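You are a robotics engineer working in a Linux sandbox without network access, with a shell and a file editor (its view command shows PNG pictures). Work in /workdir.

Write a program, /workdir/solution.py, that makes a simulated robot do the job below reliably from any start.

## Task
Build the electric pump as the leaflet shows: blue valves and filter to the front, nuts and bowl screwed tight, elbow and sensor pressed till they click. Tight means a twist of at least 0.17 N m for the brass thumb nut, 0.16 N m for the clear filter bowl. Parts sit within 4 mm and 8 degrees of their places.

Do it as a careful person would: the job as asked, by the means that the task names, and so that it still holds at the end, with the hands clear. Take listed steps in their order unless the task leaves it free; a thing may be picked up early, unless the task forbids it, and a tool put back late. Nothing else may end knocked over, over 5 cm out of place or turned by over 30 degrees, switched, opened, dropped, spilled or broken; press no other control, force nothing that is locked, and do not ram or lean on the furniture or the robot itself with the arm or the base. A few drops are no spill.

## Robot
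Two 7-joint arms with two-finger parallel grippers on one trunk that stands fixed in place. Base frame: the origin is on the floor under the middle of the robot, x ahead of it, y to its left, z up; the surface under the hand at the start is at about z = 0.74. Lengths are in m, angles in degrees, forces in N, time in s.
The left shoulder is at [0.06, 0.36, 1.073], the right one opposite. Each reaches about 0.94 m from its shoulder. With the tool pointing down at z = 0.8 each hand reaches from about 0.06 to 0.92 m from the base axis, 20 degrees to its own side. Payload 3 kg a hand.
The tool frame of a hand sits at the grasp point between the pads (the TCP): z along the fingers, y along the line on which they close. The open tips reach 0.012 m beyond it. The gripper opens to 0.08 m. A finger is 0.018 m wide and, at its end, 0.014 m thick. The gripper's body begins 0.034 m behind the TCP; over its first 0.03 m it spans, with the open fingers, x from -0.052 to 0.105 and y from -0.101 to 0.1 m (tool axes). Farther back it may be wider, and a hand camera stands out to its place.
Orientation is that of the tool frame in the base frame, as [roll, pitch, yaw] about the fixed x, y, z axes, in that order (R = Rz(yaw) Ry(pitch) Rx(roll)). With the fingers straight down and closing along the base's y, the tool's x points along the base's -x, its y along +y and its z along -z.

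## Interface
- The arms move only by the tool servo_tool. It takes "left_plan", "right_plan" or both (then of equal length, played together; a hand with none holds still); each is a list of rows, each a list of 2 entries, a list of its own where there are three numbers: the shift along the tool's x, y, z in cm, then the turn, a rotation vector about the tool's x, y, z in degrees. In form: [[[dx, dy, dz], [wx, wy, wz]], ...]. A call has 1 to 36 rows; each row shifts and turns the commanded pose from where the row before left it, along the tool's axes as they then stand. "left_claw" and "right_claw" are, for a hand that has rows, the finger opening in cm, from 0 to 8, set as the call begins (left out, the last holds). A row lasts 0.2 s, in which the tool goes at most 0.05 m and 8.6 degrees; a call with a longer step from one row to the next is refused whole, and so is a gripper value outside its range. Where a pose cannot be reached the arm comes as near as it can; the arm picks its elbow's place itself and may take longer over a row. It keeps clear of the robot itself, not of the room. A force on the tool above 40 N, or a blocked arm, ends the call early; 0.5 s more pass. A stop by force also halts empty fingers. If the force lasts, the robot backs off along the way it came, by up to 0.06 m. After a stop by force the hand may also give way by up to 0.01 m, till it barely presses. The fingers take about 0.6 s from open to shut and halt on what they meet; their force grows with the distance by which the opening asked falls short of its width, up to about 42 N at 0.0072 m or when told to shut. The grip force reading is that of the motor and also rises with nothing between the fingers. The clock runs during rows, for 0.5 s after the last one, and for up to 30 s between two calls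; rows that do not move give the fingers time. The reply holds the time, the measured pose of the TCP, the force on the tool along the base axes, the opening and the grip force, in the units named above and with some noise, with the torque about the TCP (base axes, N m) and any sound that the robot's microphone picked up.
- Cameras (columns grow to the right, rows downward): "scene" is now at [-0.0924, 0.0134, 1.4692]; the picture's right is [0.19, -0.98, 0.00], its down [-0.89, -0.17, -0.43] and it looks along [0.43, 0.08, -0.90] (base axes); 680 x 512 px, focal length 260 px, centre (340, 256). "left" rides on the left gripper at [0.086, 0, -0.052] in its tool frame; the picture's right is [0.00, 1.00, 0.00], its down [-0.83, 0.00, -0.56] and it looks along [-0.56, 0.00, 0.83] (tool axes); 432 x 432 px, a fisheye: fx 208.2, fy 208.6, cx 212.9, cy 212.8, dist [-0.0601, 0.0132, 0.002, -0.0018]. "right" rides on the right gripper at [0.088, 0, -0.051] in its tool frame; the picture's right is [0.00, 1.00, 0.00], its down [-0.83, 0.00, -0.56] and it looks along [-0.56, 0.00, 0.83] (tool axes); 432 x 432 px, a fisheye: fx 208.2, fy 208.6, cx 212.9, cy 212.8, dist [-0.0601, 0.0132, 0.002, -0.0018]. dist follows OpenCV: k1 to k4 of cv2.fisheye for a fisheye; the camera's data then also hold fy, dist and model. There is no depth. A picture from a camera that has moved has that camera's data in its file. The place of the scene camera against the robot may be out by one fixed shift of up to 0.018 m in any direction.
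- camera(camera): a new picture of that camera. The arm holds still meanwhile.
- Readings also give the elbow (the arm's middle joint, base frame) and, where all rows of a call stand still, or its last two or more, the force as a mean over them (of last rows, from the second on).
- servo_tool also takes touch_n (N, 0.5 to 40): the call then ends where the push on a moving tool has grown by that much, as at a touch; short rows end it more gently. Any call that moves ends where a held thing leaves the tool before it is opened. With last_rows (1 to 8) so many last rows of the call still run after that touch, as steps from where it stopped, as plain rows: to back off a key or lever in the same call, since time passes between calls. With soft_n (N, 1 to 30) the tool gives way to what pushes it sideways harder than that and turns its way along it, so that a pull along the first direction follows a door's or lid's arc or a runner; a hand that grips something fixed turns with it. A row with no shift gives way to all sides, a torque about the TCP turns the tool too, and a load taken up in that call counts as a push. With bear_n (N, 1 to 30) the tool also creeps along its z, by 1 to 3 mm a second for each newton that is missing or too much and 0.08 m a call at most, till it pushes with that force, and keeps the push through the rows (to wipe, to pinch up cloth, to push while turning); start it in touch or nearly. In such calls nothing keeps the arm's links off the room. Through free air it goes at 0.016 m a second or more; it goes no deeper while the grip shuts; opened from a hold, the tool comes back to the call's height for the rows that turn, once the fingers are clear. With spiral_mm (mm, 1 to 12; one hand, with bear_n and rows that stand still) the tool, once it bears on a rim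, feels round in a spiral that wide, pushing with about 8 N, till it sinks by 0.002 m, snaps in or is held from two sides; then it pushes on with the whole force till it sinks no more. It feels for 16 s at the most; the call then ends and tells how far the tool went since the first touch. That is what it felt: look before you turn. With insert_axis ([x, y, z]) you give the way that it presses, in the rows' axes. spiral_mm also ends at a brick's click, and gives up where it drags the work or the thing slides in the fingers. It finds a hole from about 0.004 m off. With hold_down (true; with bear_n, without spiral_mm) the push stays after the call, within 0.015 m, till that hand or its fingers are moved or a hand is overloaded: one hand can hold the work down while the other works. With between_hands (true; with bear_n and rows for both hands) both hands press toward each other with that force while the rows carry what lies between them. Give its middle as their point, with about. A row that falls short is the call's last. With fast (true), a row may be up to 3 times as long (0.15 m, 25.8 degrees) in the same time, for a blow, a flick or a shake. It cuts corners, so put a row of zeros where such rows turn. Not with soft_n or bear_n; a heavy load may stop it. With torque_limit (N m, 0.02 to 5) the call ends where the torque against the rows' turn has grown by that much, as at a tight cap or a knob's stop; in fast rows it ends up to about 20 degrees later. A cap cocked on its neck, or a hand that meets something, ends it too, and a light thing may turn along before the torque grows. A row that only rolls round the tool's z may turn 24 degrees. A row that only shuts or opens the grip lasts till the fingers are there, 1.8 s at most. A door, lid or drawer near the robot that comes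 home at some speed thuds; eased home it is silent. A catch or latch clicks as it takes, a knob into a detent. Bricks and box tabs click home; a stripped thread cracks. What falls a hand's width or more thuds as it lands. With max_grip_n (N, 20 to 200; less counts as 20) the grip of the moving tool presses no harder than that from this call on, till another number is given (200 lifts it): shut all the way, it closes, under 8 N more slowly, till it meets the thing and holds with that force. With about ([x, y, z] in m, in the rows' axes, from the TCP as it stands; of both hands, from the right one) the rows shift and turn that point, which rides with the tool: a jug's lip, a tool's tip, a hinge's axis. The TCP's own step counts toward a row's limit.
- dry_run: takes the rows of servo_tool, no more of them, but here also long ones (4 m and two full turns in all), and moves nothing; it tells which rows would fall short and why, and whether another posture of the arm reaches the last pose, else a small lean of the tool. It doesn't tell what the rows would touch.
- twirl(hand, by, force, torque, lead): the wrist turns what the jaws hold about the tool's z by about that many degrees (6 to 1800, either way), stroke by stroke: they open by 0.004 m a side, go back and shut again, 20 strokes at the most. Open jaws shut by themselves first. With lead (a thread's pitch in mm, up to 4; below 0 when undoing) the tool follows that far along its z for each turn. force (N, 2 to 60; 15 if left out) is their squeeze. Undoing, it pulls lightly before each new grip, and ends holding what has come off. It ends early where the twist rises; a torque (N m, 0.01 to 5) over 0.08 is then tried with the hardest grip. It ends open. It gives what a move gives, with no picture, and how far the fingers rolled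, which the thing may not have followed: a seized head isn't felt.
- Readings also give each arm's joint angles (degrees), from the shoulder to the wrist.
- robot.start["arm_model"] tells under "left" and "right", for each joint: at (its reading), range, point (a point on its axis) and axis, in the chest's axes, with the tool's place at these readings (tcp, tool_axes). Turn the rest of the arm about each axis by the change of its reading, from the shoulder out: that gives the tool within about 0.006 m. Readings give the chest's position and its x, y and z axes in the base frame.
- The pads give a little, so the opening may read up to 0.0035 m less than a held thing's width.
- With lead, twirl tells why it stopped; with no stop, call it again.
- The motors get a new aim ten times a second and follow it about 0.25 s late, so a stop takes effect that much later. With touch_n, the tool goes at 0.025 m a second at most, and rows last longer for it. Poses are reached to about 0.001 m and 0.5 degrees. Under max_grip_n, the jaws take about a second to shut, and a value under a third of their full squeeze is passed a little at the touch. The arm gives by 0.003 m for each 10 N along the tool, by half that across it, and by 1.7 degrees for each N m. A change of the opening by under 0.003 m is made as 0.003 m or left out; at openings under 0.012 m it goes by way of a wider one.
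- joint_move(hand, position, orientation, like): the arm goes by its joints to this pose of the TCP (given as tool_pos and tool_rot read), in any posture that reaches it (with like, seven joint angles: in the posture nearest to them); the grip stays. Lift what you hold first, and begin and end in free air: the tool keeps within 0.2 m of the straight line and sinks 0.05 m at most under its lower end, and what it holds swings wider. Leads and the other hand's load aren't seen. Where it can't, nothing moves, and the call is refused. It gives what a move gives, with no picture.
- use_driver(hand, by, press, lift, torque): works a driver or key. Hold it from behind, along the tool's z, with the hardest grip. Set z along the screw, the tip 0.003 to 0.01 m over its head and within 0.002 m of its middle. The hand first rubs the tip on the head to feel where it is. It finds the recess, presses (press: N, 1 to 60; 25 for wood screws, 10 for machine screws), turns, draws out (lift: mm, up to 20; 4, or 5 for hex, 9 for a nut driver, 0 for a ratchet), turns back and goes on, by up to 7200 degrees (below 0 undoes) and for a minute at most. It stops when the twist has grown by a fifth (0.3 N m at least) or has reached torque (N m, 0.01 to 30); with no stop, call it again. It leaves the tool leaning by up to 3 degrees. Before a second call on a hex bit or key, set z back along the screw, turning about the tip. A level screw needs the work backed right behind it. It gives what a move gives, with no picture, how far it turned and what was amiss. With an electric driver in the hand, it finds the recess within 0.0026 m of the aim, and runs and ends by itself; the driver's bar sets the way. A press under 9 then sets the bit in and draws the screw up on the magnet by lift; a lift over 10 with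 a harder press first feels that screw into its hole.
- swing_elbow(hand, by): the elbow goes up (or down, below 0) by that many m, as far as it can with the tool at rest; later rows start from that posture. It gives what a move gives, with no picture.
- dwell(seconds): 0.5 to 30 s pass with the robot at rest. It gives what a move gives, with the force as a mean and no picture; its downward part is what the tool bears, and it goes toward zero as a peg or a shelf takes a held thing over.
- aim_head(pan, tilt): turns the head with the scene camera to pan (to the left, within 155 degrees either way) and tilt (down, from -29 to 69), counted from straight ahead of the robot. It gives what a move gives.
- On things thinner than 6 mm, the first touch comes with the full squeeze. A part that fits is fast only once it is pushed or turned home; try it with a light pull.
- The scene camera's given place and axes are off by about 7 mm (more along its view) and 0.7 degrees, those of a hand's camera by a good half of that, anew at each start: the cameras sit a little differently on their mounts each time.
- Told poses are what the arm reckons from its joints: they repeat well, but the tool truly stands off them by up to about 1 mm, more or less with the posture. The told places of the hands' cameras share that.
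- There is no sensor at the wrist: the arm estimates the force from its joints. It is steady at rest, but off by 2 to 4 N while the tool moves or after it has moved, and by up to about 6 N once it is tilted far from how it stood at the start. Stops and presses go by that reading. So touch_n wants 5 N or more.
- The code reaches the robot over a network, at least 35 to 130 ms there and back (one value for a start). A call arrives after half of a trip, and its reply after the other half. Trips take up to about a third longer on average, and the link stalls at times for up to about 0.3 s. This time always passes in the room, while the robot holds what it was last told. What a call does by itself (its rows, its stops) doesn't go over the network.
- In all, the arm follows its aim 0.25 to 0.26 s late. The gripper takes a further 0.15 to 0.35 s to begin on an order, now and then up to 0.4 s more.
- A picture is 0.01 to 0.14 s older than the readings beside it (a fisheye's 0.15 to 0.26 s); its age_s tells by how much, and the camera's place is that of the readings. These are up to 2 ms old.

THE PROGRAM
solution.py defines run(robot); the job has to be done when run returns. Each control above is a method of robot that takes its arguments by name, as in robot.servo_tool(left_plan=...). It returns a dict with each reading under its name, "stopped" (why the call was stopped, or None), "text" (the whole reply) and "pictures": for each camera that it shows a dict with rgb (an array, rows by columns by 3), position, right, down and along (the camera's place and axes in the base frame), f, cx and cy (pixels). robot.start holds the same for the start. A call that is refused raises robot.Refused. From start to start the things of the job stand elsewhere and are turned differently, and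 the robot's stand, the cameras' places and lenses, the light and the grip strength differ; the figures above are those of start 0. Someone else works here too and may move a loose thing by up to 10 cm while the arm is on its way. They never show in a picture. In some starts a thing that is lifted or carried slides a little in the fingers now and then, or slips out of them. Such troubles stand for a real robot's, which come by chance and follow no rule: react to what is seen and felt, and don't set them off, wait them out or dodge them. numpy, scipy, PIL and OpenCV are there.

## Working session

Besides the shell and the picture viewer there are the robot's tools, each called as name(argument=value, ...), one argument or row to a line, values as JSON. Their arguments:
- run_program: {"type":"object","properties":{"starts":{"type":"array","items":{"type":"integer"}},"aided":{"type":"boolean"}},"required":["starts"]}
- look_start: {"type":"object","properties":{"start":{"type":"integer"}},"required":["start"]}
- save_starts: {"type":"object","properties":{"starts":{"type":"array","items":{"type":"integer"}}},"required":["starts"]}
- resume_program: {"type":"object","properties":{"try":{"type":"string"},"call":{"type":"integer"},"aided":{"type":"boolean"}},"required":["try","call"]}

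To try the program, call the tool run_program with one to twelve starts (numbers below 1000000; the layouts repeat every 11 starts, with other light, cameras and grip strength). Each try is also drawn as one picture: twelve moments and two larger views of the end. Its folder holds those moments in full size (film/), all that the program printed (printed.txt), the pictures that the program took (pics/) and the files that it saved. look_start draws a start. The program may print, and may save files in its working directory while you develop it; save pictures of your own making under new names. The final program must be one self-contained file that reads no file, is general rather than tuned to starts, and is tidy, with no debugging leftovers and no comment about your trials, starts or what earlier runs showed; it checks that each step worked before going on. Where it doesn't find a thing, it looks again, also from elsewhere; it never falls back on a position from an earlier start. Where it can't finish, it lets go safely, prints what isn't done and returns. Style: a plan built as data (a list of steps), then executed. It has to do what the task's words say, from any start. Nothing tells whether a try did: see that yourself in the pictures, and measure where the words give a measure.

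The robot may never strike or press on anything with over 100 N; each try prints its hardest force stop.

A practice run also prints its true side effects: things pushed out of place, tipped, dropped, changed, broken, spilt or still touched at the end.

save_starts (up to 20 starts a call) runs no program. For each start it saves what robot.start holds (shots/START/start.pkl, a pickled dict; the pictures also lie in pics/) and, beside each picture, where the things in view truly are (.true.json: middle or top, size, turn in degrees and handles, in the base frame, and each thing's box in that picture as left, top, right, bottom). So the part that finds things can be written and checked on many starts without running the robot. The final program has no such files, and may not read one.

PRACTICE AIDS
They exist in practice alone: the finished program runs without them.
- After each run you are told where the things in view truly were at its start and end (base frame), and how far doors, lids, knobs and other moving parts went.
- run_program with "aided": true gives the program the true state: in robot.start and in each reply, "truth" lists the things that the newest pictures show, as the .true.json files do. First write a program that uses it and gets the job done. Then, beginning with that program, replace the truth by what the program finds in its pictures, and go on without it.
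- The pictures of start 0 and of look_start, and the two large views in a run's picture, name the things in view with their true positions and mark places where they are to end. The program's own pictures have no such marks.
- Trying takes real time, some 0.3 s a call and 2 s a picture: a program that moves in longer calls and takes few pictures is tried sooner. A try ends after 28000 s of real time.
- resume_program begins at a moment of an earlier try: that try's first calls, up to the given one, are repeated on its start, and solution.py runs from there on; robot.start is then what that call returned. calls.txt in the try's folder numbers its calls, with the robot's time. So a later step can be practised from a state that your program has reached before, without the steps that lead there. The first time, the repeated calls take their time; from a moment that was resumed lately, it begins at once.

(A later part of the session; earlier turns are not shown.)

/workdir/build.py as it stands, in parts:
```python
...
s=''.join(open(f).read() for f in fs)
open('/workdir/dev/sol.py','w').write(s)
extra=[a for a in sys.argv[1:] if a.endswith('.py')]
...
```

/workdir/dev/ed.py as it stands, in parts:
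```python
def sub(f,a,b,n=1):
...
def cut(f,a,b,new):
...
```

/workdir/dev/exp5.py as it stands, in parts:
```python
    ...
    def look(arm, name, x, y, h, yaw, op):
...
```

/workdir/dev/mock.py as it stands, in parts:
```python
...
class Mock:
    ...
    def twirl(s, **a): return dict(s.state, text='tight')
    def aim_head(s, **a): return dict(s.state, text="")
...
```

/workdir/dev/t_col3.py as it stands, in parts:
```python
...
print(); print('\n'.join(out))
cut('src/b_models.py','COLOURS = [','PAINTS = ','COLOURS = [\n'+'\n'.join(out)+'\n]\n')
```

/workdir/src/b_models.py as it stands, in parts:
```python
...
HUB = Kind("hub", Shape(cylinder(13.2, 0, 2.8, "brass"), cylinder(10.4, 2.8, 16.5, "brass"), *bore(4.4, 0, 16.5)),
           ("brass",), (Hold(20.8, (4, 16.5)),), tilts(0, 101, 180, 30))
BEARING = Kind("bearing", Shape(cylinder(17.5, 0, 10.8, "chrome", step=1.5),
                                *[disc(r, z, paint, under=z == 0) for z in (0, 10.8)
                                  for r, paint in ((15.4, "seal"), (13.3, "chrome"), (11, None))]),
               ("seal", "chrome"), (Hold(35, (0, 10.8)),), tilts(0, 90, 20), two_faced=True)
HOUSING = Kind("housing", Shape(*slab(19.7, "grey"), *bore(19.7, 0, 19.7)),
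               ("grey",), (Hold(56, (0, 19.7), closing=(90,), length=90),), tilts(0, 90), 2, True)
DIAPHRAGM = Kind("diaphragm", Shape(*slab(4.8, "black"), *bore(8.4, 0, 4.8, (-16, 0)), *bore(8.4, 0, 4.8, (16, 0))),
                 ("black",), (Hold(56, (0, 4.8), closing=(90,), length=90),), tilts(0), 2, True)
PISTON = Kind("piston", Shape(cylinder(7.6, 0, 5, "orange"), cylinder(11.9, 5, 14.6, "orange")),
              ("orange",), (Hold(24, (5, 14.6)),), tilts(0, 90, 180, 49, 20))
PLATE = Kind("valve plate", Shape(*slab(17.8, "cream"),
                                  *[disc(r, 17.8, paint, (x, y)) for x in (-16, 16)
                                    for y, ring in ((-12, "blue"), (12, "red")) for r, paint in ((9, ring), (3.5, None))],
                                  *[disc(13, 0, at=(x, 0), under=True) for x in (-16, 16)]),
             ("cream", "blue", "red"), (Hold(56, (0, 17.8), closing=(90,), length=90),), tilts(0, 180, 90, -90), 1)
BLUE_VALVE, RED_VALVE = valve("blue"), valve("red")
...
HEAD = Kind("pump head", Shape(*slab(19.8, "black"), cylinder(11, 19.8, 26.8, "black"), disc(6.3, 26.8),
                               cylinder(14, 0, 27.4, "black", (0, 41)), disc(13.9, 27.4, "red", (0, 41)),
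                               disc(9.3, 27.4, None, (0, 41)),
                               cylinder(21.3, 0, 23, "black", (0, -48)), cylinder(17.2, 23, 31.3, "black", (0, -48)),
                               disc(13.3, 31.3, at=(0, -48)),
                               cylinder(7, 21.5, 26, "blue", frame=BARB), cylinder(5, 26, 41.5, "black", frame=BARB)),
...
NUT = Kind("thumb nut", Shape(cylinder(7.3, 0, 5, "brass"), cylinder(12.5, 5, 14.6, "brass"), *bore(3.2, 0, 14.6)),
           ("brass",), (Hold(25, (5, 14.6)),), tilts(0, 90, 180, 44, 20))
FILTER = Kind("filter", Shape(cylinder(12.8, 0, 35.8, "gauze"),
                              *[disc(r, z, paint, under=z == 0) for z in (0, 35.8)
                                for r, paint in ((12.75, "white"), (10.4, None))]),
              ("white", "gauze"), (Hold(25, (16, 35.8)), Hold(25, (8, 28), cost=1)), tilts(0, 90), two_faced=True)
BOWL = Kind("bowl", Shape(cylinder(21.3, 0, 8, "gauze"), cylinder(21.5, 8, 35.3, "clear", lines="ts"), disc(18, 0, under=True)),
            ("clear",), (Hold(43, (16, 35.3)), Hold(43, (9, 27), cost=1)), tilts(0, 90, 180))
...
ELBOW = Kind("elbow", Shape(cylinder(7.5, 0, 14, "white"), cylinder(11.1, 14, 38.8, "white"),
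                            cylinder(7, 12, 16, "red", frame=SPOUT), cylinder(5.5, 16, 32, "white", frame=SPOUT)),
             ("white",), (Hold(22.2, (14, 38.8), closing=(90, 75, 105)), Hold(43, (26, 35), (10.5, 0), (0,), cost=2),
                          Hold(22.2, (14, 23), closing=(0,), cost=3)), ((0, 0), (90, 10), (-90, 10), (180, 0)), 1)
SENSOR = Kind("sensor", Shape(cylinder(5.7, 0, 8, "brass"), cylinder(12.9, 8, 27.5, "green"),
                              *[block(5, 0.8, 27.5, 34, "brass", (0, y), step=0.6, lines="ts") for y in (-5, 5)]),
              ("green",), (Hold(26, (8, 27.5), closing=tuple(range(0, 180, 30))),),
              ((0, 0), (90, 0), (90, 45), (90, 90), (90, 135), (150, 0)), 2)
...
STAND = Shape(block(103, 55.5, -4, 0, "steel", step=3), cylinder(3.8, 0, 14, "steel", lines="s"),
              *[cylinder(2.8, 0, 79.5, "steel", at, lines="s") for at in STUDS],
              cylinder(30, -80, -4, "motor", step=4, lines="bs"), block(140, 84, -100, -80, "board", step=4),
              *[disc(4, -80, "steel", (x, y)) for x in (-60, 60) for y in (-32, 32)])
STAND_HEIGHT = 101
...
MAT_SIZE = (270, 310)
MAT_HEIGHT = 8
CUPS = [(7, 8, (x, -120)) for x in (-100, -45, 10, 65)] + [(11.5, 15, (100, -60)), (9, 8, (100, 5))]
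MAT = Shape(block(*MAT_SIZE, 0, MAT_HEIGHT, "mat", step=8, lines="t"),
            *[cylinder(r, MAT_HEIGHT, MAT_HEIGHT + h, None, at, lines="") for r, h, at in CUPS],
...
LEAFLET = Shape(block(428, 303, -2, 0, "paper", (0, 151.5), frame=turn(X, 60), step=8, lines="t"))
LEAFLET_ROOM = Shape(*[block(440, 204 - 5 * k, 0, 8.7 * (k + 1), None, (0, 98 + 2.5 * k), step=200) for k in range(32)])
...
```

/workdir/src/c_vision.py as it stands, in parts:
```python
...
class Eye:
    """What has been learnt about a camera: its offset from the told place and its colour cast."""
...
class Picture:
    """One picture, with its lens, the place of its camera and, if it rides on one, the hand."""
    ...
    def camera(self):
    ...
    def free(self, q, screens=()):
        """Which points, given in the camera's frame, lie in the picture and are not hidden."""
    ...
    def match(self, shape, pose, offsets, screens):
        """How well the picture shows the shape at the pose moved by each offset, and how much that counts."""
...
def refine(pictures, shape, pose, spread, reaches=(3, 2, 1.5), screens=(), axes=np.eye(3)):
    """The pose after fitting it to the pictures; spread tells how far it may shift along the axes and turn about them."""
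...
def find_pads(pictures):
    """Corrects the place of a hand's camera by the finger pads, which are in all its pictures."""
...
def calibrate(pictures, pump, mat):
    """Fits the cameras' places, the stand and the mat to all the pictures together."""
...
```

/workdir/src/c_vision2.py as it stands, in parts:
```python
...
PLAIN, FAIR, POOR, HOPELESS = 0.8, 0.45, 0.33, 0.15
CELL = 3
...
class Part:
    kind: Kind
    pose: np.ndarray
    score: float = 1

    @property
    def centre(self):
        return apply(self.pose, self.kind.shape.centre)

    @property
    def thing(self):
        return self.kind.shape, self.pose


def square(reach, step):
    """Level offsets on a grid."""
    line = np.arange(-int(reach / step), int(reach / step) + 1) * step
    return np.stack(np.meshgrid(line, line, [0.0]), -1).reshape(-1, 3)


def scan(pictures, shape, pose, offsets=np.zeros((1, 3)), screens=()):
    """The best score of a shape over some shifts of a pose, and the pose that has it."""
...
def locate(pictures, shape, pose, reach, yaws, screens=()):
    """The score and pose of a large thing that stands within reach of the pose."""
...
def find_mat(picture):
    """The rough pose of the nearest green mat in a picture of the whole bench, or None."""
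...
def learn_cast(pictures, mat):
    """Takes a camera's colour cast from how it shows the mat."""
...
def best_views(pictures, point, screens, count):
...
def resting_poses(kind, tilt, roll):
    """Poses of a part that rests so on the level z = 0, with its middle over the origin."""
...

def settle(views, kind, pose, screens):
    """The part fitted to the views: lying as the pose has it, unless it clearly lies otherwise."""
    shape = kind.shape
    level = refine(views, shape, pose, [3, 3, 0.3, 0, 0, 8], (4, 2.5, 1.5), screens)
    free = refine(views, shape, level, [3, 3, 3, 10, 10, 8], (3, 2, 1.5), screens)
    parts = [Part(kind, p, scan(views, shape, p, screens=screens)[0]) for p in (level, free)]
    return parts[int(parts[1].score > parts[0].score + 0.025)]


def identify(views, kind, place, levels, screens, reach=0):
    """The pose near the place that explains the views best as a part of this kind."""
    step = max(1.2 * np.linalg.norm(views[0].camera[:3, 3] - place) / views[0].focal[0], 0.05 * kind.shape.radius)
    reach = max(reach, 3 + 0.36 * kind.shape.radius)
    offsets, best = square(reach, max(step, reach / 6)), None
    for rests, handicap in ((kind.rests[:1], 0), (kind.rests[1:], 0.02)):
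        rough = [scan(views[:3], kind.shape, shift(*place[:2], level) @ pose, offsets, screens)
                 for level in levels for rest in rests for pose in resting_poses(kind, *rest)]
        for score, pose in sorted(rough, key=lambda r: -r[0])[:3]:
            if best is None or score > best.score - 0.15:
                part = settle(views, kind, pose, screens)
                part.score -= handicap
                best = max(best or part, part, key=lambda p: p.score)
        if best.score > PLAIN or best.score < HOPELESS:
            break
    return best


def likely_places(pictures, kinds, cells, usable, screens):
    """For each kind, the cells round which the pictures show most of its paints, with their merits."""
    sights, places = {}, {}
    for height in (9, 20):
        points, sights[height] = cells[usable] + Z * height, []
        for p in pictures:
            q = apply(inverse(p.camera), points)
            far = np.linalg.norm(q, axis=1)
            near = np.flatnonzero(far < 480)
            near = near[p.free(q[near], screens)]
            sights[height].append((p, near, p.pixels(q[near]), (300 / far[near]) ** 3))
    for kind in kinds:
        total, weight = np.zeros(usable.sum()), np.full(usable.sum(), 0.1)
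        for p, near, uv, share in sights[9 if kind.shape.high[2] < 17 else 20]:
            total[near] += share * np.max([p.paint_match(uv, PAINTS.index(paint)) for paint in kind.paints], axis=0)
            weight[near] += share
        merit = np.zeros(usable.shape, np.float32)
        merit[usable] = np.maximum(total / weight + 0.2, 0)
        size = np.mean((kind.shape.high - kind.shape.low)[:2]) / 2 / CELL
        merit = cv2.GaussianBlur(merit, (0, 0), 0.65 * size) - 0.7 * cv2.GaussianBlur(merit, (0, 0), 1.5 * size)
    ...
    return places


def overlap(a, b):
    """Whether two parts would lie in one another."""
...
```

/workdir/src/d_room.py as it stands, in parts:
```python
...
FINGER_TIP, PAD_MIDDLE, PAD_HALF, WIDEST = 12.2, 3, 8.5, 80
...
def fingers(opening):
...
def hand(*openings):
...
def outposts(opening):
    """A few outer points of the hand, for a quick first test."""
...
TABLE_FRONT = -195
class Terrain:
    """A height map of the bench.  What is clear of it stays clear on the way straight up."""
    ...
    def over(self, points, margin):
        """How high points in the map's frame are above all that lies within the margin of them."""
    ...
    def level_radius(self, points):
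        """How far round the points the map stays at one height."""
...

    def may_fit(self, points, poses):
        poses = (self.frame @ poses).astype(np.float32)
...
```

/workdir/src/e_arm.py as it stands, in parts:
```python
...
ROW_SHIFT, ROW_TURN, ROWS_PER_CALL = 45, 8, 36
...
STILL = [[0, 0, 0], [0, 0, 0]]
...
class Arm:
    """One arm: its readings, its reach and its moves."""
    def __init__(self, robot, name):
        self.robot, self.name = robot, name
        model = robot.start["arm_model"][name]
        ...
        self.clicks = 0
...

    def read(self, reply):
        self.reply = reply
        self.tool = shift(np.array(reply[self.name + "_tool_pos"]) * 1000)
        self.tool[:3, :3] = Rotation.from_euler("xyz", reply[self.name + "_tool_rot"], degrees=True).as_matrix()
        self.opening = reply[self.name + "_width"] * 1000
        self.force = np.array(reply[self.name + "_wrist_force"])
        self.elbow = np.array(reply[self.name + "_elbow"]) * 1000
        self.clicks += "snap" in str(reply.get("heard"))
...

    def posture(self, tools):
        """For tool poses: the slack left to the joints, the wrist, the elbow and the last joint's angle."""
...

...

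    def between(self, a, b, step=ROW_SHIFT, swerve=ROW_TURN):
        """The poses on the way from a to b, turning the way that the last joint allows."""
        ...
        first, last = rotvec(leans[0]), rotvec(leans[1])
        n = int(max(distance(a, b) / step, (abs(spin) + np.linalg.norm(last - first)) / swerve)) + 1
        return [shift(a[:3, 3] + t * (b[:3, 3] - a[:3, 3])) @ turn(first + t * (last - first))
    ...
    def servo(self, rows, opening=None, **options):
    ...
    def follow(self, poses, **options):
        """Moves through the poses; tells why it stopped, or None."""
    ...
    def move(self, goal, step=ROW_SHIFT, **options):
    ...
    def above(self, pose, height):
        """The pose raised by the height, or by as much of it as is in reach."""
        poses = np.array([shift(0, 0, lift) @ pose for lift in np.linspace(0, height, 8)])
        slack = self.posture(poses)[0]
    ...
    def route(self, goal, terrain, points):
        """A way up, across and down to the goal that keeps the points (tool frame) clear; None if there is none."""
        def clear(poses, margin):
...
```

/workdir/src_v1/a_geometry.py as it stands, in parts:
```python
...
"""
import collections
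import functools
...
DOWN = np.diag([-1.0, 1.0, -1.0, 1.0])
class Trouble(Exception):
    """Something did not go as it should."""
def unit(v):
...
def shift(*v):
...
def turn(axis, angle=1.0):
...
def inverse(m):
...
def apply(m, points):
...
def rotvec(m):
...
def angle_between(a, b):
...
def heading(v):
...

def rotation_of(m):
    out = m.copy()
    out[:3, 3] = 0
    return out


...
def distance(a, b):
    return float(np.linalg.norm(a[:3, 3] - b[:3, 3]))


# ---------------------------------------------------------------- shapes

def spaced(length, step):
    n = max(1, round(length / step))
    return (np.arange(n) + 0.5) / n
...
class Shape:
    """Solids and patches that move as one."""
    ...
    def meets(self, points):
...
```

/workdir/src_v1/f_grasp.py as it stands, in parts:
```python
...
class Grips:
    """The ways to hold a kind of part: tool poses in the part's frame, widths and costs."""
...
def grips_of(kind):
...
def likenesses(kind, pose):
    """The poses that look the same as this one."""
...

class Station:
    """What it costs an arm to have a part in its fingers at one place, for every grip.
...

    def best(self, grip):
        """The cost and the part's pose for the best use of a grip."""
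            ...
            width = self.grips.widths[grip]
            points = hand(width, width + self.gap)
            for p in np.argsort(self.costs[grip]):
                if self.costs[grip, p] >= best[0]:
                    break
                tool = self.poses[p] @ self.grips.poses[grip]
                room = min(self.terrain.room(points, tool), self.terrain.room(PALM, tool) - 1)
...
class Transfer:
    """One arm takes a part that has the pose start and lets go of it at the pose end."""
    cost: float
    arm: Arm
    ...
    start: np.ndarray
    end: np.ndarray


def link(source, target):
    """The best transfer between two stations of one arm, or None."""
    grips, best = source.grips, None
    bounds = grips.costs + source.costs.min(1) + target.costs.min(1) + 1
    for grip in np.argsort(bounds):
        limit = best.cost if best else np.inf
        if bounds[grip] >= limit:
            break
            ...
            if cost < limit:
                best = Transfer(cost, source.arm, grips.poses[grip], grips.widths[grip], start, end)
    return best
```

```bash
cd /workdir; cat > /tmp/e2.py <<'E'
import sys; sys.path.insert(0,'/workdir/dev')
from ed import *
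m='src/b_models.py'; v='src/c_vision.py'; w='src/c_vision2.py'; r='src/d_room.py'; a='src/e_arm.py'; g='src/f_grasp.py'; o='src/a_geometry.py'
sub(o,'''def rotation_of(m):
    out = m.copy()
    out[:3, 3] = 0
    return out
''','''def raised(pose, height):
    return shift(0, 0, height) @ pose
''')
sub(o,'''    return float(np.linalg.norm(a[:3, 3] - b[:3, 3]))
''','''    return float(np.linalg.norm(a[:3, 3] - b[:3, 3]))


def swerve(a, b):
    """The angle by which two poses are turned against each other."""
    return float(np.linalg.norm(rotvec(inverse(a) @ b)))
''')
sub(a,'swerve=ROW_TURN','angle=ROW_TURN'); sub(a,'/ swerve))','/ angle))')
sub(a,'shift(0, 0, lift) @ pose','raised(pose, lift)',2)
sub(a,'self.robot, self.name = robot, name','self.robot, self.name, self.eye = robot, name, Eye()')
sub(a,'''        self.reply = reply
''','')
sub(a,'''        self.force = np.array(reply[self.name + "_wrist_force"])
''','')
sub(a,'''    def posture(self''','''    def look(self):
        return Picture(self.robot.camera(camera=self.name)["pictures"][self.name], self.eye, self.tool, self.opening)

    def posture(self''')
cut(w,'def settle(','def identify(','''def settle(views, kind, pose, screens):
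    """The part fitted to the views: at the height and tilt of the pose, unless it clearly lies otherwise."""
    best = None
    for spread, handicap in (([3, 3, 0, 0, 0, 8], 0), ([2, 2, 3, 0, 0, 5], 0.02), ([2, 2, 3, 10, 10, 5], 0.05)):
        pose = refine(views, kind.shape, pose, spread, (2.5, 1.5) if best else (4, 2.5, 1.5), screens)
        part = Part(kind, pose, scan(views, kind.shape, pose, screens=screens)[0] - handicap)
        best = better(best, part)
    return best


''')
sub(w,'''def square(''','''def better(a, b):
    return b if a is None or b.score > a.score else a


def square(''')
sub(w,'best = max(best or part, part, key=lambda p: p.score)','best = better(best, part)')
sub(w,'levels, screens, reach=0):','levels, screens):')
sub(w,'reach = max(reach, 3 + 0.36 * kind.shape.radius)','reach = 3 + 0.36 * kind.shape.radius')
sub(w,'''def likely_places(''','''def see_held(picture, kind, held, screens):
    """The pose of a part in the tool's frame.  It may have slid down between the pads or swung there."""
    shape, tool = kind.shape, picture.tool
    across = unit(np.cross(tool[:3, 1], Z))
    axes = np.c_[across, tool[:3, 1], np.cross(across, tool[:3, 1])]
    slides = np.arange(-2, 13.0)
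    guesses = []
    for tilt in range(-24, 25, 4):
        pose = tool @ shift(0, 0, PAD_MIDDLE) @ turn(Y, tilt) @ shift(0, 0, -PAD_MIDDLE) @ held
        scores = picture.match(shape, pose, np.outer(-slides, axes[:, 2]), screens)[0] - 0.004 * (abs(tilt) + np.abs(slides))
        guesses.append((scores.max(), shift(-slides[scores.argmax()] * axes[:, 2]) @ pose))
    best = Part(kind, tool @ held, POOR)
    for pose in [tool @ held] + [pose for _, pose in sorted(guesses, key=lambda g: -g[0])[:2]]:
        pose = refine([picture], shape, pose, [0.7, 0.3, 1.2, 0.3, 1, 4 if kind in (ELBOW, SENSOR) else 0], (3, 2, 1.5), screens, axes)
        best = better(best, Part(kind, pose, scan([picture], shape, pose, screens=screens)[0] - 0.005 * swerve(pose, tool @ held)))
    return inverse(tool) @ best.pose


def likely_places(''')
sub(r,'''    def may_fit(''','''    def hits(self, points, pose):
        return self.over(apply(self.frame @ pose, points), 0).min() < -1

    def may_fit(''')
cut(g,'class Station:','    def best(self','''def nearest_likeness(kind, pose, other):
    """Of the poses that look like the first, the one that is turned least against the other."""
    same = likenesses(kind, pose)
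    best = same[(same[:, :3, :3] * other[:3, :3]).sum((1, 2)).argmax()]
    return best if kind.turns else best @ turn(Z, heading((inverse(best) @ other)[:3, 0]))


STEEPEST = 60
TAKING_GAP, LEAVING_GAP, TWIRLING_GAP = 6, 4, 16
HOVER = 55


class Station:
    """What it costs an arm to have a part in its fingers at one place, for every grip.

    A quick estimate is made for all grips at once; the room for the whole hand is only
    measured for those that come into question.  Where the part is to be screwed on by the
    length of a thread, the tool has to stand on its axis and needs room all round.
    """

    def __init__(self, arm, grips, poses, terrain, gap=TAKING_GAP, lift=HOVER, extra=0, thread=0):
        self.arm, self.grips, self.poses, self.terrain, self.gap, self.thread = arm, grips, poses, terrain, gap, thread
        self.known = {}
        self.costs = np.full((len(grips.costs), len(poses)), np.inf)
        downward = -grips.poses[:, :3, 2] @ poses[:, 2, :3].T
        slant = np.abs(grips.poses[:, :3, 1] @ poses[:, 2, :3].T)
        allowed = (downward >= np.cos(np.radians(3 if thread else STEEPEST + 1))) & (slant < 0.25)
        if thread:
            allowed &= np.linalg.norm(grips.poses[:, :2, 3], axis=1, keepdims=True) < 2.5
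        for width in np.unique(grips.widths):
            g, p = np.nonzero(allowed & (grips.widths == width)[:, None])
            tools = poses[p] @ grips.poses[g]
            keep = terrain.may_fit(outposts(width + gap), tools)
            g, p, tools = g[keep], p[keep], tools[keep]
            slack = np.min([arm.posture(raised(tools, up))[0] for up in (0, lift / 2, lift)], axis=0)
            lean = np.degrees(np.arccos(np.minimum(downward[g, p], 1)))
            cost = lean / 30 + (lean / 35) ** 2 + 10 * slant[g, p] + 0.1 * np.maximum(0, 15 - slack)
            self.costs[g, p] = np.where(slack > 0, cost, np.inf)
        self.costs += extra

''')
sub(g,'''            points = hand(width, width + self.gap)
''','''            points = hand(width, width + self.gap)
            if self.thread:
                sweep = [apply(shift(0, 0, self.thread) @ turn(Z, spin), fingers(width + TWIRLING_GAP)) for spin in range(0, 180, 20)]
                points = np.vstack([points, *sweep])
''')
sub(g,'''    """One arm takes a part that has the pose start and lets go of it at the pose end."""
''','''    """One arm takes a part that has the pose start and lets go of it at the pose end."""
''')
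sub(g,'''    end: np.ndarray

''','''    end: np.ndarray
    final: bool = True

''')
sub(g,'''def link(source, target):
    """The best transfer between two stations of one arm, or None."""
    grips, best = source.grips, None
    bounds = grips.costs + source.costs.min(1) + target.costs.min(1) + 1
    for grip in np.argsort(bounds):
        limit = best.cost if best else np.inf
''','''def link(sources, targets, limit=np.inf):
    """The best transfer under the limit between the stations, which are listed arm by arm, or None."""
    grips, best = sources[0].grips, None
    bounds = np.array([grips.costs + a.costs.min(1) + b.costs.min(1) + 1 for a, b in zip(sources, targets)])
    for side, grip in zip(*np.unravel_index(np.argsort(bounds, axis=None), bounds.shape)):
        source, target = sources[side], targets[side]
''')
sub(g,'if bounds[grip] >= limit','if bounds[side, grip] >= limit')
sub(g,'''                best = Transfer(cost, source.arm, grips.poses[grip], grips.widths[grip], start, end)
''','''                limit, best = cost, Transfer(cost, source.arm, grips.poses[grip], grips.widths[grip], start, end)
''')
sub(m,'''MAT = Shape(''','''CUP_FLOOR, RAILS = MAT_HEIGHT + 1.5, (-60, 110, MAT_HEIGHT + 8)
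MAT = Shape(''')
E
python3 /tmp/e2.py
cat > src/g_bench.py <<'E'


# ---------------------------------------------------------------- what is known of the bench

class Bench:
    """The places of the furnishings and of the parts, as far as they have been seen."""

    def __init__(self, pump, mat, kit):
        self.pump, self.mat, self.leaflets = pump, mat, []
        self.kit = collections.Counter(kit)
        self.loose, self.built, self.refuted = [], [], []

    def missing(self):
        return self.kit - collections.Counter(p.kind for p in self.loose + self.built)

    def things(self, but):
        return [(STAND, self.pump), (MAT, self.mat)] + [p.thing for p in self.loose + self.built if p is not but]

    def terrain(self, but=None):
        return Terrain(self.pump, self.things(but) + [(LEAFLET_ROOM, pose) for pose in self.leaflets])

    def screens(self, place=None, but=None):
        """The things that may hide something near the place."""
        things = self.things(but) + [(LEAFLET, pose) for pose in self.leaflets]
        return [(shape, pose) for shape, pose in things
                if place is None or np.linalg.norm(apply(pose, shape.centre) - place) < shape.radius + 110]

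    def surfaces(self, places):
        """The tops on which a part may lie, from the table up: their heights and how far inside them the places are."""
        stack = max([self.pump[2, 3]] + [p.pose[2, 3] + p.kind.holds[0].z[1] for p in self.built if p.kind.holds[0].length])
        tops = [(raised(self.pump, -STAND_HEIGHT), (1e4, 1e4)), (raised(self.mat, MAT_HEIGHT), MAT_SIZE),
                (self.mat @ shift(RAILS), (16, 16)), (raised(self.pump, -80), (140, 84)),
                (raised(self.pump, stack - self.pump[2, 3]), (104, 56))]
        return [(top[2, 3], (np.divide(size, 2) - np.abs(apply(inverse(top), places)[..., :2])).min(-1)) for top, size in tops]

    def levels(self, place):
        """The heights on which a part at the place may rest."""
        if any(np.linalg.norm(apply(inverse(self.mat), place)[:2] - at) < 6 for _, _, at in CUPS):
            return [self.mat[2, 3] + CUP_FLOOR]
        levels = []
        for height, inside in self.surfaces(place):
            if inside > -12:
                levels = levels * (inside < 12) + [height]
        return levels

    def cells(self):
        """A grid of places on the bench's surfaces, and which of them the walls and leaflets leave free."""
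        grid = np.meshgrid(np.arange(-560, 560, CELL), np.arange(TABLE_FRONT - 5, 238, CELL), [0])
        cells = apply(self.pump, np.stack(grid, -1)[:, :, 0])
        for height, inside in self.surfaces(cells):
            cells[inside > 0, 2] = height
        bare = Terrain(self.pump, [(LEAFLET_ROOM, pose) for pose in self.leaflets])
        return cells, bare.height(cells, 3) < bare.table + 1

    def review(self, pictures, part, closely=False):
        """Looks for a loose part where it was last seen, and forgets it if it is not there."""
        screens = self.screens(part.centre, part)
        views = best_views(pictures, part.centre, screens, 4)
        if not views:
            return
        now = settle(views, part.kind, part.pose, screens)
        if closely or now.score < FAIR:
            now.score -= 0.01
            now = better(now, identify(views, part.kind, part.centre, self.levels(part.centre), screens))
        rivals = {p.kind for p in self.loose if p.kind.paints == part.kind.paints} - {part.kind} if closely else ()
        for kind in rivals:
            if identify(views, kind, part.centre, self.levels(part.centre), screens).score > now.score + 0.05:
                self.loose = [p for p in self.loose if p.kind is not kind or p.score > PLAIN]
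                now.score = 0
        if now.score < POOR:
            self.forget(part)
        elif closely or len(views) > 1:
            part.pose, part.score = now.pose, now.score

    def forget(self, part):
        self.loose.remove(part)
        self.refuted.append(part)

    def update(self, pictures, focus=None, reach=np.inf, done=None):
        """Checks the loose parts within reach of the focus against the pictures and finds the missing ones there."""
        focus = self.pump[:3, 3] if focus is None else focus
        for part in [p for p in self.loose if p is not done and np.linalg.norm((p.centre - focus)[:2]) < 0.7 * reach]:
            self.review(pictures, part)
        for large in (True, False):
            wanted = {kind: n for kind, n in self.missing().items() if (kind.shape.radius > 40) == large}
            if wanted:
                cells, usable = self.cells()
                usable &= np.linalg.norm((cells - focus)[..., :2], axis=-1) < reach
                if large or not self.built:
                    usable &= cells[..., 2] < self.pump[2, 3] - 1
                self.detect(pictures, wanted, cells, usable)

    def vacant(self, kind, place):
        column = place + np.outer(range(2, 30, 4), Z)
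        return (not any(p.kind.shape.meets(apply(inverse(p.pose), column)) for p in self.loose + self.built)
                and not any(p.kind is kind and np.linalg.norm((p.centre - place)[:2]) < 8 for p in self.refuted))

    def detect(self, pictures, wanted, cells, usable):
        """Adds to the loose parts the best matches for the wanted kinds (with their numbers) on the usable cells."""
        guesses = []
        for kind, places in likely_places(pictures, wanted, cells, usable, self.screens()).items():
            rivals = sum(n for other, n in wanted.items() if other.paints[0] == kind.paints[0])
            places = list(itertools.islice((p for p in places if self.vacant(kind, p[1])), rivals + 2))
            for merit, place in places:
                screens = self.screens(place)
                views = best_views(pictures, place + Z * 17, screens, 4)
                if views and merit > 0.3 * places[:rivals][-1][0]:
                    guesses.append(identify(views, kind, place, self.levels(place), screens))
        for part in sorted(guesses, key=lambda p: -p.score):
            if part.score > FAIR and self.missing()[part.kind] and not any(overlap(part, p) for p in self.loose + self.built):
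                self.loose.append(part)

    def spots(self, terrain, kind, arms, count):
        """Free level places on which to set a part down, those first that the arms reach best."""
        cells, usable = self.cells()
        places = cells[::4, ::4][usable[::4, ::4]]
        room = terrain.level_radius(places) - kind.shape.radius
        far = np.max([np.linalg.norm((places - arm.shoulder)[:, :2], axis=1) for arm in arms], axis=0)
        merit = np.minimum(room, 55) - 0.3 * np.maximum(far - 680, 0) - 0.02 * np.linalg.norm(places - self.pump[:3, 3], axis=1)
        merit[(room < 6) | (np.abs(terrain.height(places) - places[:, 2]) > 1)] = -np.inf
        for _ in range(count):
            if merit.max() > -np.inf:
                place = places[merit.argmax()]
                merit[np.linalg.norm(places - place, axis=1) < 70] = -np.inf
                yield place
E
cat > src/h_plan.py <<'E'


# ---------------------------------------------------------------- the plan

@dataclass(frozen=True)
class Thread:
    """A screw joint: its length and pitch, and the twist with which it is tightened (N m)."""
    length: float
    pitch: float
    torque: float


@dataclass(frozen=True)
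class Step:
    """A part goes to its seat, given in the pump's frame.

    It is guided over the last stretch, the entry, and may be let go by the drop above its
    seat where the hand has no room to follow.  A part with a thread is screwed down from
    its seat; one with a click is pressed till it snaps in.
    """
    name: str
    kind: Kind
    seat: tuple
    entry: float
    drop: float = 0
    thread: Thread = None
    click: bool = False


NUT_THREAD, BOWL_THREAD = Thread(6.8, 1, 0.25), Thread(6.6, 3.3, 0.24)
PLAN = [
    Step("hub on the shaft", HUB, (0, 0, 0), entry=14, drop=10),
    Step("bearing on the hub", BEARING, (0, 0, 2.8), entry=14, drop=10),
    Step("housing on the studs", HOUSING, (0, 0, 0), entry=80, drop=16),
    Step("diaphragm on the housing", DIAPHRAGM, (0, 0, 19.8), entry=60, drop=4),
    Step("left piston", PISTON, (-16, 0, 19.8), entry=5),
    Step("right piston", PISTON, (16, 0, 19.8), entry=5),
    Step("valve plate, blue rings to the front", PLATE, (0, 0, 24.8), entry=55),
    Step("left blue valve", BLUE_VALVE, (-16, -12, 36.4), entry=6.4),
    Step("right blue valve", BLUE_VALVE, (16, -12, 36.4), entry=6.4),
    Step("left red valve", RED_VALVE, (-16, 12, 36.4), entry=6.4),
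    Step("right red valve", RED_VALVE, (16, 12, 36.4), entry=6.4),
    Step("pump head, filter socket to the front", HEAD, (0, 0, 42.8), entry=37),
    Step("left thumb nut", NUT, (-42, 0, 69.5), entry=10, thread=NUT_THREAD),
    Step("right thumb nut", NUT, (42, 0, 69.5), entry=10, thread=NUT_THREAD),
    Step("filter in its socket", FILTER, (0, -48, 61), entry=13.5),
    Step("bowl over the filter", BOWL, (0, -48, 73.7), entry=24, thread=BOWL_THREAD),
    Step("elbow in the rear port", ELBOW, (0, 41, 56.8), entry=14, click=True),
    Step("sensor in the middle port", SENSOR, (0, 0, 61.8), entry=8, click=True),
]

# The cost of a transfer above which a part is rather set down on the way, and the cost of doing so.
AWKWARD, DETOUR = 11, 4


def seat_station(arm, grips, step, pump, terrain):
    same = likenesses(step.kind, pump @ shift(step.seat))
    drops = np.linspace(0, step.drop, 5 if step.drop else 1)
    return Station(arm, grips, np.vstack([raised(same, drop) for drop in drops]), terrain, LEAVING_GAP,
                   max(HOVER, step.entry + 20), np.repeat(0.25 * drops, len(same)), step.thread.length if step.thread else 0)


def way_stations(bench, terrain, kind, arms):
    """Batches of poses in which a part may be set down, upright ones first."""
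    for rests, count in ((kind.rests[:1], 3), ([rest for rest in kind.rests if abs(rest[0]) > 80], 2)):
        for place in bench.spots(terrain, kind, arms, count):
            poses = [pose for rest in rests for pose in resting_poses(kind, *rest)[::2 if kind.turns else 1]]
            yield [shift(place) @ pose for pose in poses]


def choose(bench, arms, step, part):
    """The best transfer of the part to its seat or, if there is no good one, to a place on the way."""
    kind, grips, terrain = part.kind, grips_of(part.kind), bench.terrain(part)
    sources = [Station(arm, grips, likenesses(kind, part.pose), terrain) for arm in arms]
    seats = [seat_station(arm, grips, step, bench.pump, terrain) for arm in arms]
    best = link(sources, seats)
    if best and best.cost < AWKWARD:
        return best
    for poses in way_stations(bench, terrain, kind, arms):
        for pose in poses:
            limit = best.cost - DETOUR if best else np.inf
            stations = [Station(arm, grips, likenesses(kind, pose), terrain) for arm in arms]
            first = link(sources, stations, limit - 1)
            if first:
                second = link(stations, seats, limit - first.cost)
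                first.cost += DETOUR + (second.cost if second else 40 + angle_between(pose[:3, 2], Z) / 10)
                first.final = False
                best = first if best is None or first.cost < best.cost else best
        if best and best.cost < 40:
            break
    return best
E
cat > src/i_job.py <<'E'


# ---------------------------------------------------------------- doing the job

# Places of the tool from which to look: x and y in the pump's frame, height over the table, yaw, opening.
HIGH_VIEWS = {"left": [(-60, -40, 310, 15, 80), (60, -20, 310, 30, 40)],
              "right": [(380, -80, 310, 0, 80), (280, -60, 310, 20, 40)]}
BENCH_VIEWS = {"left": [(-380, -80, 225, 0, 25), (-230, -80, 225, 0, 80), (-80, -70, 225, -15, 50), (30, 40, 235, -20, 25)],
               "right": [(380, -90, 225, 10, 50), (230, -90, 225, 0, 25), (100, -70, 225, 15, 80),
                         (140, 60, 225, 35, 50), (290, 50, 225, 10, 25)]}
STAND_VIEWS = [(0, 0, 225, -100, 80), (0, 0, 225, 80, 80)]
# Where to begin the search: for the stand from the mat, for each arm's leaflet from the stand.
STAND_NEAR, LEAFLET_NEAR = (-240, -20, STAND_HEIGHT), {"left": (-279, 56, -STAND_HEIGHT), "right": (640, 50, -STAND_HEIGHT)}
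PARKED = {"left": shift(300, 480, 1150) @ DOWN, "right": shift(300, -480, 1150) @ DOWN}
TOUCH, SEATED, SETBACKS = 6, 2.5, 10


class Hopeless(Exception):
    """There is nothing left to try."""


@dataclass
class Load:
    """A part in a hand: its pose in the tool's frame, the opening with which it was taken and where it is to go."""
    arm: Arm
    kind: Kind
    held: np.ndarray
    opening: float
    transfer: Transfer

    @property
    def points(self):
        return np.vstack([hand(self.opening), apply(self.held, self.kind.shape.skin[:, :3])])


class Job:
    """Carries out the steps, looking and feeling as it goes."""

    def __init__(self, robot):
        self.robot = robot
        self.arms = [Arm(robot, name) for name in PARKED]
        self.bench = self.load = None

    # ------------------------------------------------------------ getting about

    def park(self, arm):
        if distance(arm.tool, PARKED[arm.name]) > 20:
            self.steer(arm, PARKED[arm.name])

    def travel(self, arm, goal, **options):
        self.park(next(other for other in self.arms if other is not arm))
        self.steer(arm, goal, **options)

    def steer(self, arm, goal, opening=None):
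        sag = arm.posture(arm.tool)[2][2] - arm.elbow[2]
        if sag > 60 and arm.posture(arm.tool)[0] > 15:
            with contextlib.suppress(self.robot.Refused):
                arm.read(self.robot.swing_elbow(hand=arm.name, by=sag / 1000))
        loaded = self.load and self.load.arm is arm
        points = self.load.points if loaded else hand(arm.opening, opening or arm.opening)
        way = arm.route(goal, self.bench.terrain(), points)
        if way is None:
            raise Trouble("there is no free way for the hand")
        stopped = arm.follow(way, opening=opening)
        if loaded:
            self.check_load(stopped)
        if stopped or distance(arm.tool, goal) > 12:
            raise Trouble(f"the hand did not arrive: {stopped}")

    def sink(self, arm, height, step=2):
        """Lowers the tool gently to the height; tells whether it touched something."""
        stopped = arm.move(raised(arm.tool, height - arm.tool[2, 3]), step, touch_n=TOUCH)
        self.check_load(stopped)
        return bool(stopped)

    def rise(self, arm, height, **options):
        """Lifts the tool, slowly at first."""
        goal = arm.above(arm.tool, height)
        ease = raised(arm.tool, min(20, goal[2, 3] - arm.tool[2, 3]))
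        return arm.follow(arm.between(arm.tool, ease, 5) + arm.between(ease, goal, 15), **options)

    # ------------------------------------------------------------ looking

    def tour(self, arm, views):
        """Pictures from the places, or from as near to them as the arm comes."""
        pictures = []
        for x, y, height, yaw, opening in views:
            goal = shift(apply(self.bench.pump, (x, y, height - STAND_HEIGHT))) @ turn(Z, yaw) @ DOWN
            inward = unit((arm.shoulder + 520 * X - goal[:3, 3]) * (1, 1, 0))
            goals = np.array([shift(inward * pull) @ goal for pull in range(0, 240, 15)])
            goals = goals[arm.posture(goals)[0] > 8]
            if len(goals):
                with contextlib.suppress(Trouble):
                    self.travel(arm, goals[0], opening=opening)
                    pictures.append(arm.look())
        return pictures

    def look_aside(self, arm, tool, opening=None):
        """A picture, in a list, from a little to one side of the tool's pose."""
        across = unit(np.cross(tool[:3, 1], Z))
        for ahead, aside in itertools.product((45, 0, -45), (50, -50)):
            goal = shift(ahead * across + aside * tool[:3, 1] + 15 * Z) @ tool
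            if arm.posture(goal)[0] > 3 and self.bench.terrain().room(hand(opening or arm.opening), goal) >= 8:
                with contextlib.suppress(Trouble):
                    self.travel(arm, goal, opening=opening)
                    return [arm.look()]
        return []

    def find_bench(self):
        """Finds the mat with the head's camera."""
        mat = find_mat(Picture(self.robot.start["pictures"]["scene"], Eye()))
        for pan, tilt in itertools.product((0, -25, 25), (60, 45)):
            if mat is None:
                for arm in self.arms:
                    arm.move(PARKED[arm.name])
                self.robot.aim_head(pan=pan, tilt=tilt)
                mat = find_mat(Picture(self.robot.camera(camera="scene")["pictures"]["scene"], Eye()))
        if mat is None:
            raise Hopeless("the mat with the parts is not to be seen")
        self.bench = Bench(mat @ shift(STAND_NEAR), mat, [step.kind for step in PLAN])

    def find_stand(self, arm):
        """Finds the motor stand, looking along the bench for it if need be."""
        bench = self.bench
        for aside in (0, -120, 120, -240):
            bench.pump = bench.mat @ shift(STAND_NEAR) @ shift(aside, 0, 0)
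            pictures = self.first_look(arm)
            score, bench.pump = locate(pictures, STAND, bench.pump, 110, range(-12, 13, 4))
            if score > FAIR:
                return pictures
        raise Hopeless("the motor stand is not to be seen")

    def first_look(self, arm):
        pictures = self.tour(arm, HIGH_VIEWS[arm.name])
        if not pictures:
            raise Hopeless(f"the {arm.name} hand cannot get over the bench")
        find_pads(pictures)
        learn_cast(pictures, self.bench.mat)
        return pictures

    def survey(self):
        """Looks over the bench, learns how the hands' cameras sit and finds the parts."""
        self.find_bench()
        bench, (left, right), pictures = self.bench, self.arms, {}
        for arm in self.arms:
            views = self.find_stand(arm) if arm is left else self.first_look(arm)
            screens = [(STAND, bench.pump)]
            bench.leaflets.append(locate(views, LEAFLET, bench.pump @ shift(LEAFLET_NEAR[arm.name]), 90, range(-18, 19, 3), screens)[1])
            pictures[arm] = views + self.tour(arm, BENCH_VIEWS[arm.name] + STAND_VIEWS * (arm is left))
        bench.mat = locate(pictures[right][:2], MAT, bench.mat, 45, range(-6, 7, 2), screens)[1]
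        bench.pump, bench.mat = calibrate(pictures[left] + pictures[right], bench.pump, bench.mat)
        for views in pictures.values():
            learn_cast(views, bench.mat)
        bench.update(pictures[left] + pictures[right])

    def look_round(self, arm, place):
        """Looks for missing parts round a place."""
        x, y, _ = apply(inverse(self.bench.pump), place)
        views = [(x + dx, np.clip(y + dy, -200, 70), 215, yaw, 60) for dx, dy, yaw in ((-60, -60, -15), (60, -60, 15), (0, 50, 0))]
        self.bench.update(self.tour(arm, views), place, 260)

    def search(self, kind):
        """Looks over the whole bench for a missing part, from other places each time."""
        for dx, dy, spin in ((0, 0, 0), (-60, -40, 30), (60, 30, -30)):
            for arm in sorted(self.arms, key=lambda arm: -distance(arm.tool, PARKED[arm.name])):
                views = [(x + dx, y + dy, height - 15, yaw + spin, opening) for x, y, height, yaw, opening in BENCH_VIEWS[arm.name]]
                pictures = self.tour(arm, views)
                self.bench.update(pictures, np.mean([p.camera[:3, 3] for p in pictures] or [arm.shoulder], axis=0), 450)
                if any(part.kind is kind for part in self.bench.loose):
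                    return True
            self.bench.refuted.clear()
        return False

    # ------------------------------------------------------------ taking and setting down

    def fetch(self, step):
        """Chooses a part for the step and a grip on it, looks at it closely and takes it."""
        bench = self.bench
        if not any(part.kind is step.kind for part in bench.loose) and not self.search(step.kind):
            raise Hopeless(f"no {step.kind.name} is to be found")
        options = [(choose(bench, self.arms, step, part), part) for part in bench.loose if part.kind is step.kind]
        transfer, part = min(options, key=lambda option: option[0].cost if option[0] else np.inf)
        if transfer is None:
            bench.loose.remove(part)
            raise Trouble(f"there is no way to take the {part.kind.name}")
        arm, planned, terrain = transfer.arm, transfer.start @ transfer.grip, bench.terrain(part)
        gap = next((g for g in (18, 14, 10) if terrain.room(fingers(transfer.width + g), planned) >= 2), TAKING_GAP)
        opening, hover = min(transfer.width + gap, WIDEST), arm.above(planned, HOVER)
        pictures = self.look_aside(arm, hover, opening)
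        self.travel(arm, hover, opening=opening)
        pictures.append(arm.look())
        place = part.centre
        bench.review(pictures, part, closely=True)
        bench.update(pictures, place, 170, done=part)
        if part not in bench.loose:
            if not any(other.kind is part.kind for other in bench.loose):
                self.look_round(arm, place)
            raise Trouble(f"the {part.kind.name} is no longer there")
        start = nearest_likeness(part.kind, part.pose, transfer.start)
        tool = start @ transfer.grip
        if (distance(tool, planned) > 10 or swerve(tool, planned) > 8 or arm.posture(tool)[0] < -2
                or bench.terrain(part).hits(hand(transfer.width, opening), tool)):
            raise Trouble(f"the {part.kind.name} lies otherwise than it seemed")
        self.grasp(arm, part, start, transfer)

    def grasp(self, arm, part, start, transfer):
        tool = start @ transfer.grip
        arm.move(raised(tool, arm.tool[2, 3] - tool[2, 3]), 5)
        for height, pace in ((18, 4), (0, 2), (0, 2)):
            if arm.tool[2, 3] > tool[2, 3] + height + 1.5:
                arm.move(raised(tool, height), pace, touch_n=TOUCH + 1)
        if arm.tool[2, 3] > tool[2, 3] + SEATED:
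            self.rise(arm, HOVER)
            raise Trouble(f"the fingers met something on their way to the {part.kind.name}")
        opening = arm.opening
        arm.servo([STILL], opening=0)
        if not -4 < arm.opening - transfer.width < 2:
            arm.servo([STILL], opening=opening)
            self.rise(arm, HOVER)
            part.misses += 1
            if part.misses > 1:
                self.bench.forget(part)
            raise Trouble(f"the fingers missed the {part.kind.name}")
        held = inverse(arm.tool) @ start
        held[1, 3] = inverse(transfer.grip)[1, 3]
        self.bench.loose.remove(part)
        self.load = Load(arm, part.kind, held, arm.opening, transfer)
        self.check_load(self.rise(arm, 25))

    def check_load(self, stopped=None):
        """Makes sure that the part is still in the fingers; if not, looks for it."""
        load = self.load
        if load and ("left the tool" in (stopped or "") or load.arm.opening < load.opening - 5):
            self.load, place = None, load.arm.tool[:3, 3]
            self.bench.refuted.clear()
            self.rise(load.arm, HOVER)
            self.look_round(load.arm, place)
            raise Trouble(f"the {load.kind.name} slipped out of the fingers")

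    def bring(self, height):
        """Carries the part to so high over its goal, sees how it is held and returns the tool's pose at the goal."""
        load, arm, end = self.load, self.load.arm, self.load.transfer.end
        self.travel(arm, arm.above(end @ inverse(load.held), height))
        load.held = see_held(arm.look(), load.kind, load.held, ())
        tool = end @ inverse(load.held)
        if arm.posture(tool)[0] < -2 or self.bench.terrain().hits(hand(load.opening + LEAVING_GAP), tool):
            load.transfer = None
            raise Trouble(f"the {load.kind.name} has turned in the fingers")
        self.check_load(arm.move(raised(tool, max(arm.tool[2, 3] - tool[2, 3], height - 8)), 5))
        return tool

    def release(self):
        """Opens the fingers, lifts the hand and returns the part as it was left."""
        load, self.load = self.load, None
        part = Part(load.kind, load.arm.tool @ load.held)
        load.arm.servo([STILL] * 2, opening=max(load.arm.opening, load.opening + LEAVING_GAP + 1.5))
        self.rise(load.arm, HOVER)
        return part

    def find_rest(self):
        """Chooses where to set the part down with the grip that the hand has on it."""
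        load, terrain = self.load, self.bench.terrain()
        grips = Grips(inverse(load.held)[None], np.array([load.opening + 1]), np.zeros(1))
        for poses in way_stations(self.bench, terrain, load.kind, [load.arm]):
            cost, end = Station(load.arm, grips, np.vstack([likenesses(load.kind, p) for p in poses]), terrain).best(0)
            if end is not None:
                return Transfer(cost, load.arm, grips.poses[0], grips.widths[0], None, end, final=False)
        pose = load.arm.tool @ load.held
        low = raised(pose, -apply(pose, load.kind.shape.corners)[:, 2].min())
        place = next(self.bench.spots(terrain, load.kind, [load.arm], 1))
        return Transfer(0, load.arm, grips.poses[0], grips.widths[0], None, shift(place - (*pose[:2, 3], 0)) @ low, final=False)

    def set_down(self):
        load = self.load
        load.transfer = load.transfer or self.find_rest()
        tool = self.bring(HOVER)
        self.sink(load.arm, tool[2, 3] + 12, 4) or self.sink(load.arm, tool[2, 3] - 8, 1.5)
        self.bench.loose.append(self.release())

    # ------------------------------------------------------------ fitting

    def feel(self, arm, radius):
        """Bears down lightly and feels round for the hole."""
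        reply = arm.servo([STILL] * 2, bear_n=10, spiral_mm=radius, insert_axis=(-arm.tool[2, :3]).tolist())
        self.check_load(reply["stopped"])

    def insert(self, step):
        """Lowers the part into its seat and returns how high above the seat it stays."""
        load, arm, centre = self.load, self.load.arm, step.kind.shape.centre
        drop = round(apply(load.transfer.end, centre)[2] - apply(self.bench.pump @ shift(step.seat), centre)[2], 1)
        for radius in (4, 6, 8):
            tool = self.bring(step.entry - drop + 18)
            home = tool[2, 3] - drop
            self.check_load(arm.move(raised(tool, step.entry - drop + 3), 3, touch_n=TOUCH))
            touched = arm.move(raised(tool, 0 if drop else -8), 2, touch_n=TOUCH)
            self.check_load(touched)
            for _ in range(3):
                height = arm.tool[2, 3] - home
                if not touched or height < drop + SEATED and not step.thread:
                    break
                self.feel(arm, radius)
                if arm.tool[2, 3] - home > height - 1 or arm.tool[2, 3] - home < drop + SEATED:
                    break
                touched = self.sink(arm, home + (drop or -8))
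            if arm.tool[2, 3] - home < step.entry - SEATED:
                return arm.tool[2, 3] - home
            self.check_load(self.rise(arm, 12))
        load.transfer = None
        raise Trouble(f"the {step.kind.name} does not find its way in")

    def screw(self, step):
        """Turns the part down till it is tight; takes it off again if the thread does not run."""
        arm, thread, rolled = self.load.arm, step.thread, 0
        turns = 360 * thread.length / thread.pitch
        while rolled < 1.7 * turns:
            reply = arm.read(self.robot.twirl(hand=arm.name, by=min(1800, 1.7 * turns), force=30, torque=thread.torque, lead=thread.pitch))
            rolled += max(reply["fingers rolled"], 100)
            if "twist" in (reply["stopped"] or ""):
                if rolled > 0.6 * turns:
                    return
                break
        arm.read(self.robot.twirl(hand=arm.name, by=-min(1800, rolled + 180), force=30, lead=-thread.pitch))
        arm.servo([STILL], opening=0)
        self.check_load(self.rise(arm, 25, touch_n=15))
        raise Trouble(f"the thread of the {step.kind.name} does not run")

    def press(self, step, clicks):
        """Presses the part till it clicks, or till a light pull shows that it is fast."""
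        arm = self.load.arm
        for force in (20, 30):
            arm.servo([STILL] * 8, bear_n=force, insert_axis=(-arm.tool[2, :3]).tolist())
            if arm.clicks > clicks:
                return
        low = arm.tool
        arm.move(raised(low, 8), 1, touch_n=38)
        self.load.transfer = None
        raise Trouble(f"the {step.kind.name} does not click")

    def inspect(self, arm, step):
        """How the part sits at its seat after the hand has let go of it."""
        bench, kind, seat = self.bench, step.kind, self.bench.pump @ shift(step.seat)
        views = [arm.look()] + self.look_aside(arm, arm.tool)
        screens = bench.screens(seat[:3, 3])
        offsets = np.vstack([square(1, 1) + Z * height for height in np.arange(-1.5, step.entry + 3, 1.5)])
        return settle(views, kind, scan(views, kind.shape, seat, offsets, screens)[1], screens)

    def fit(self, step):
        """Fits the part that the hand holds and makes sure that it sits."""
        bench, arm, clicks = self.bench, self.load.arm, self.load.arm.clicks
        seated = Part(step.kind, bench.pump @ shift(step.seat))
        self.insert(step)
        if step.thread:
            self.screw(step)
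            seated.pose = raised(seated.pose, -step.thread.length)
        elif step.click:
            self.press(step, clicks)
        self.release()
        if not (step.thread or step.click):
            seen = self.inspect(arm, step)
            if seen.score < POOR:
                self.look_round(arm, seated.centre)
                if bench.missing()[step.kind] == 0:
                    raise Trouble(f"the {step.kind.name} did not stay in its seat")
            elif np.linalg.norm(seen.centre - seated.centre) > 3.5:
                bench.loose.append(seen)
                raise Trouble(f"the {step.kind.name} does not sit right")
        bench.built.append(seated)

    def carry_out(self, step):
        for _ in range(SETBACKS):
            try:
                if self.load is None:
                    self.fetch(step)
                if self.load.transfer and self.load.transfer.final:
                    return self.fit(step)
                self.set_down()
            except (Trouble, self.robot.Refused) as trouble:
                print(f"{step.name}: {trouble}")
        raise Hopeless("too many setbacks")

    def withdraw(self):
        """Sets down what is still held and takes the hands away."""
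        for _ in range(3):
            with contextlib.suppress(Trouble, self.robot.Refused):
                if self.load:
                    self.load.transfer = None
                    self.set_down()
        if self.load:
            self.sink(self.load.arm, self.bench.pump[2, 3] - STAND_HEIGHT)
            self.release()
        for arm in self.arms if self.bench else ():
            with contextlib.suppress(Trouble, self.robot.Refused):
                self.park(arm)


def run(robot):
    job, steps = Job(robot), collections.deque(PLAN)
    try:
        job.survey()
        while steps:
            job.carry_out(steps[0])
            steps.popleft()
    except (Hopeless, Trouble, robot.Refused) as reason:
        print(f"Stopped: {reason}.  Not done: {'; '.join(step.name for step in steps)}.")
    else:
        print("The pump is built.")
    job.withdraw()
E
sed -i 's/^import collections$/import collections\nimport contextlib/' src/a_geometry.py; sed -i 's/^    score: float = 1$/    score: float = 1\n    misses: int = 0/' src/c_vision2.py; python3 build.py --lib; cd dev; python3 -c "import sol"; grep -h "fingers rolled\|fingers_rolled" -r ../runs/011_start4/calls.txt | head -3; ls ../runs/011_start4 | head -20; head -c 600 ../runs/011_start4/calls.txt
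```

```text
bea_after.pkl
bea_held.pkl
bea_in.pkl
bea_over.pkl
bea_pre.pkl
bow_after.pkl
bow_held.pkl
bow_in.pkl
bow_over.pkl
bow_pre.pkl
bow_rim.pkl
bow_tw0.pkl
calls.txt
dia_after.pkl
dia_held.pkl
dia_in.pkl
dia_over.pkl
dia_pre.pkl
dia_rim.pkl
end0.pkl
1 2.7 s servo_tool
2 5.2 s servo_tool
3 5.3 s camera
4 16.3 s servo_tool
5 22.2 s servo_tool
6 22.3 s camera
7 23.2 s servo_tool
8 25.2 s servo_tool
9 26.4 s servo_tool
10 27.9 s servo_tool
11 28.0 s camera
12 36.0 s servo_tool
13 38.2 s servo_tool
14 38.3 s camera
15 41.2 s servo_tool
16 41.3 s camera
17 42.8 s servo_tool
18 44.0 s servo_tool
19 44.9 s servo_tool
20 45.0 s camera
21 58.4 s servo_tool
22 62.0 s servo_tool
23 62.1 s camera
24 63.0 s servo_tool
25 65.0 s servo_tool
26 66.7 s servo_tool
27 68.4 s servo_tool
28 68.5 s camera
29 72.8 s servo_tool
30 72.9 s camera
31 74.9 s servo_to
```

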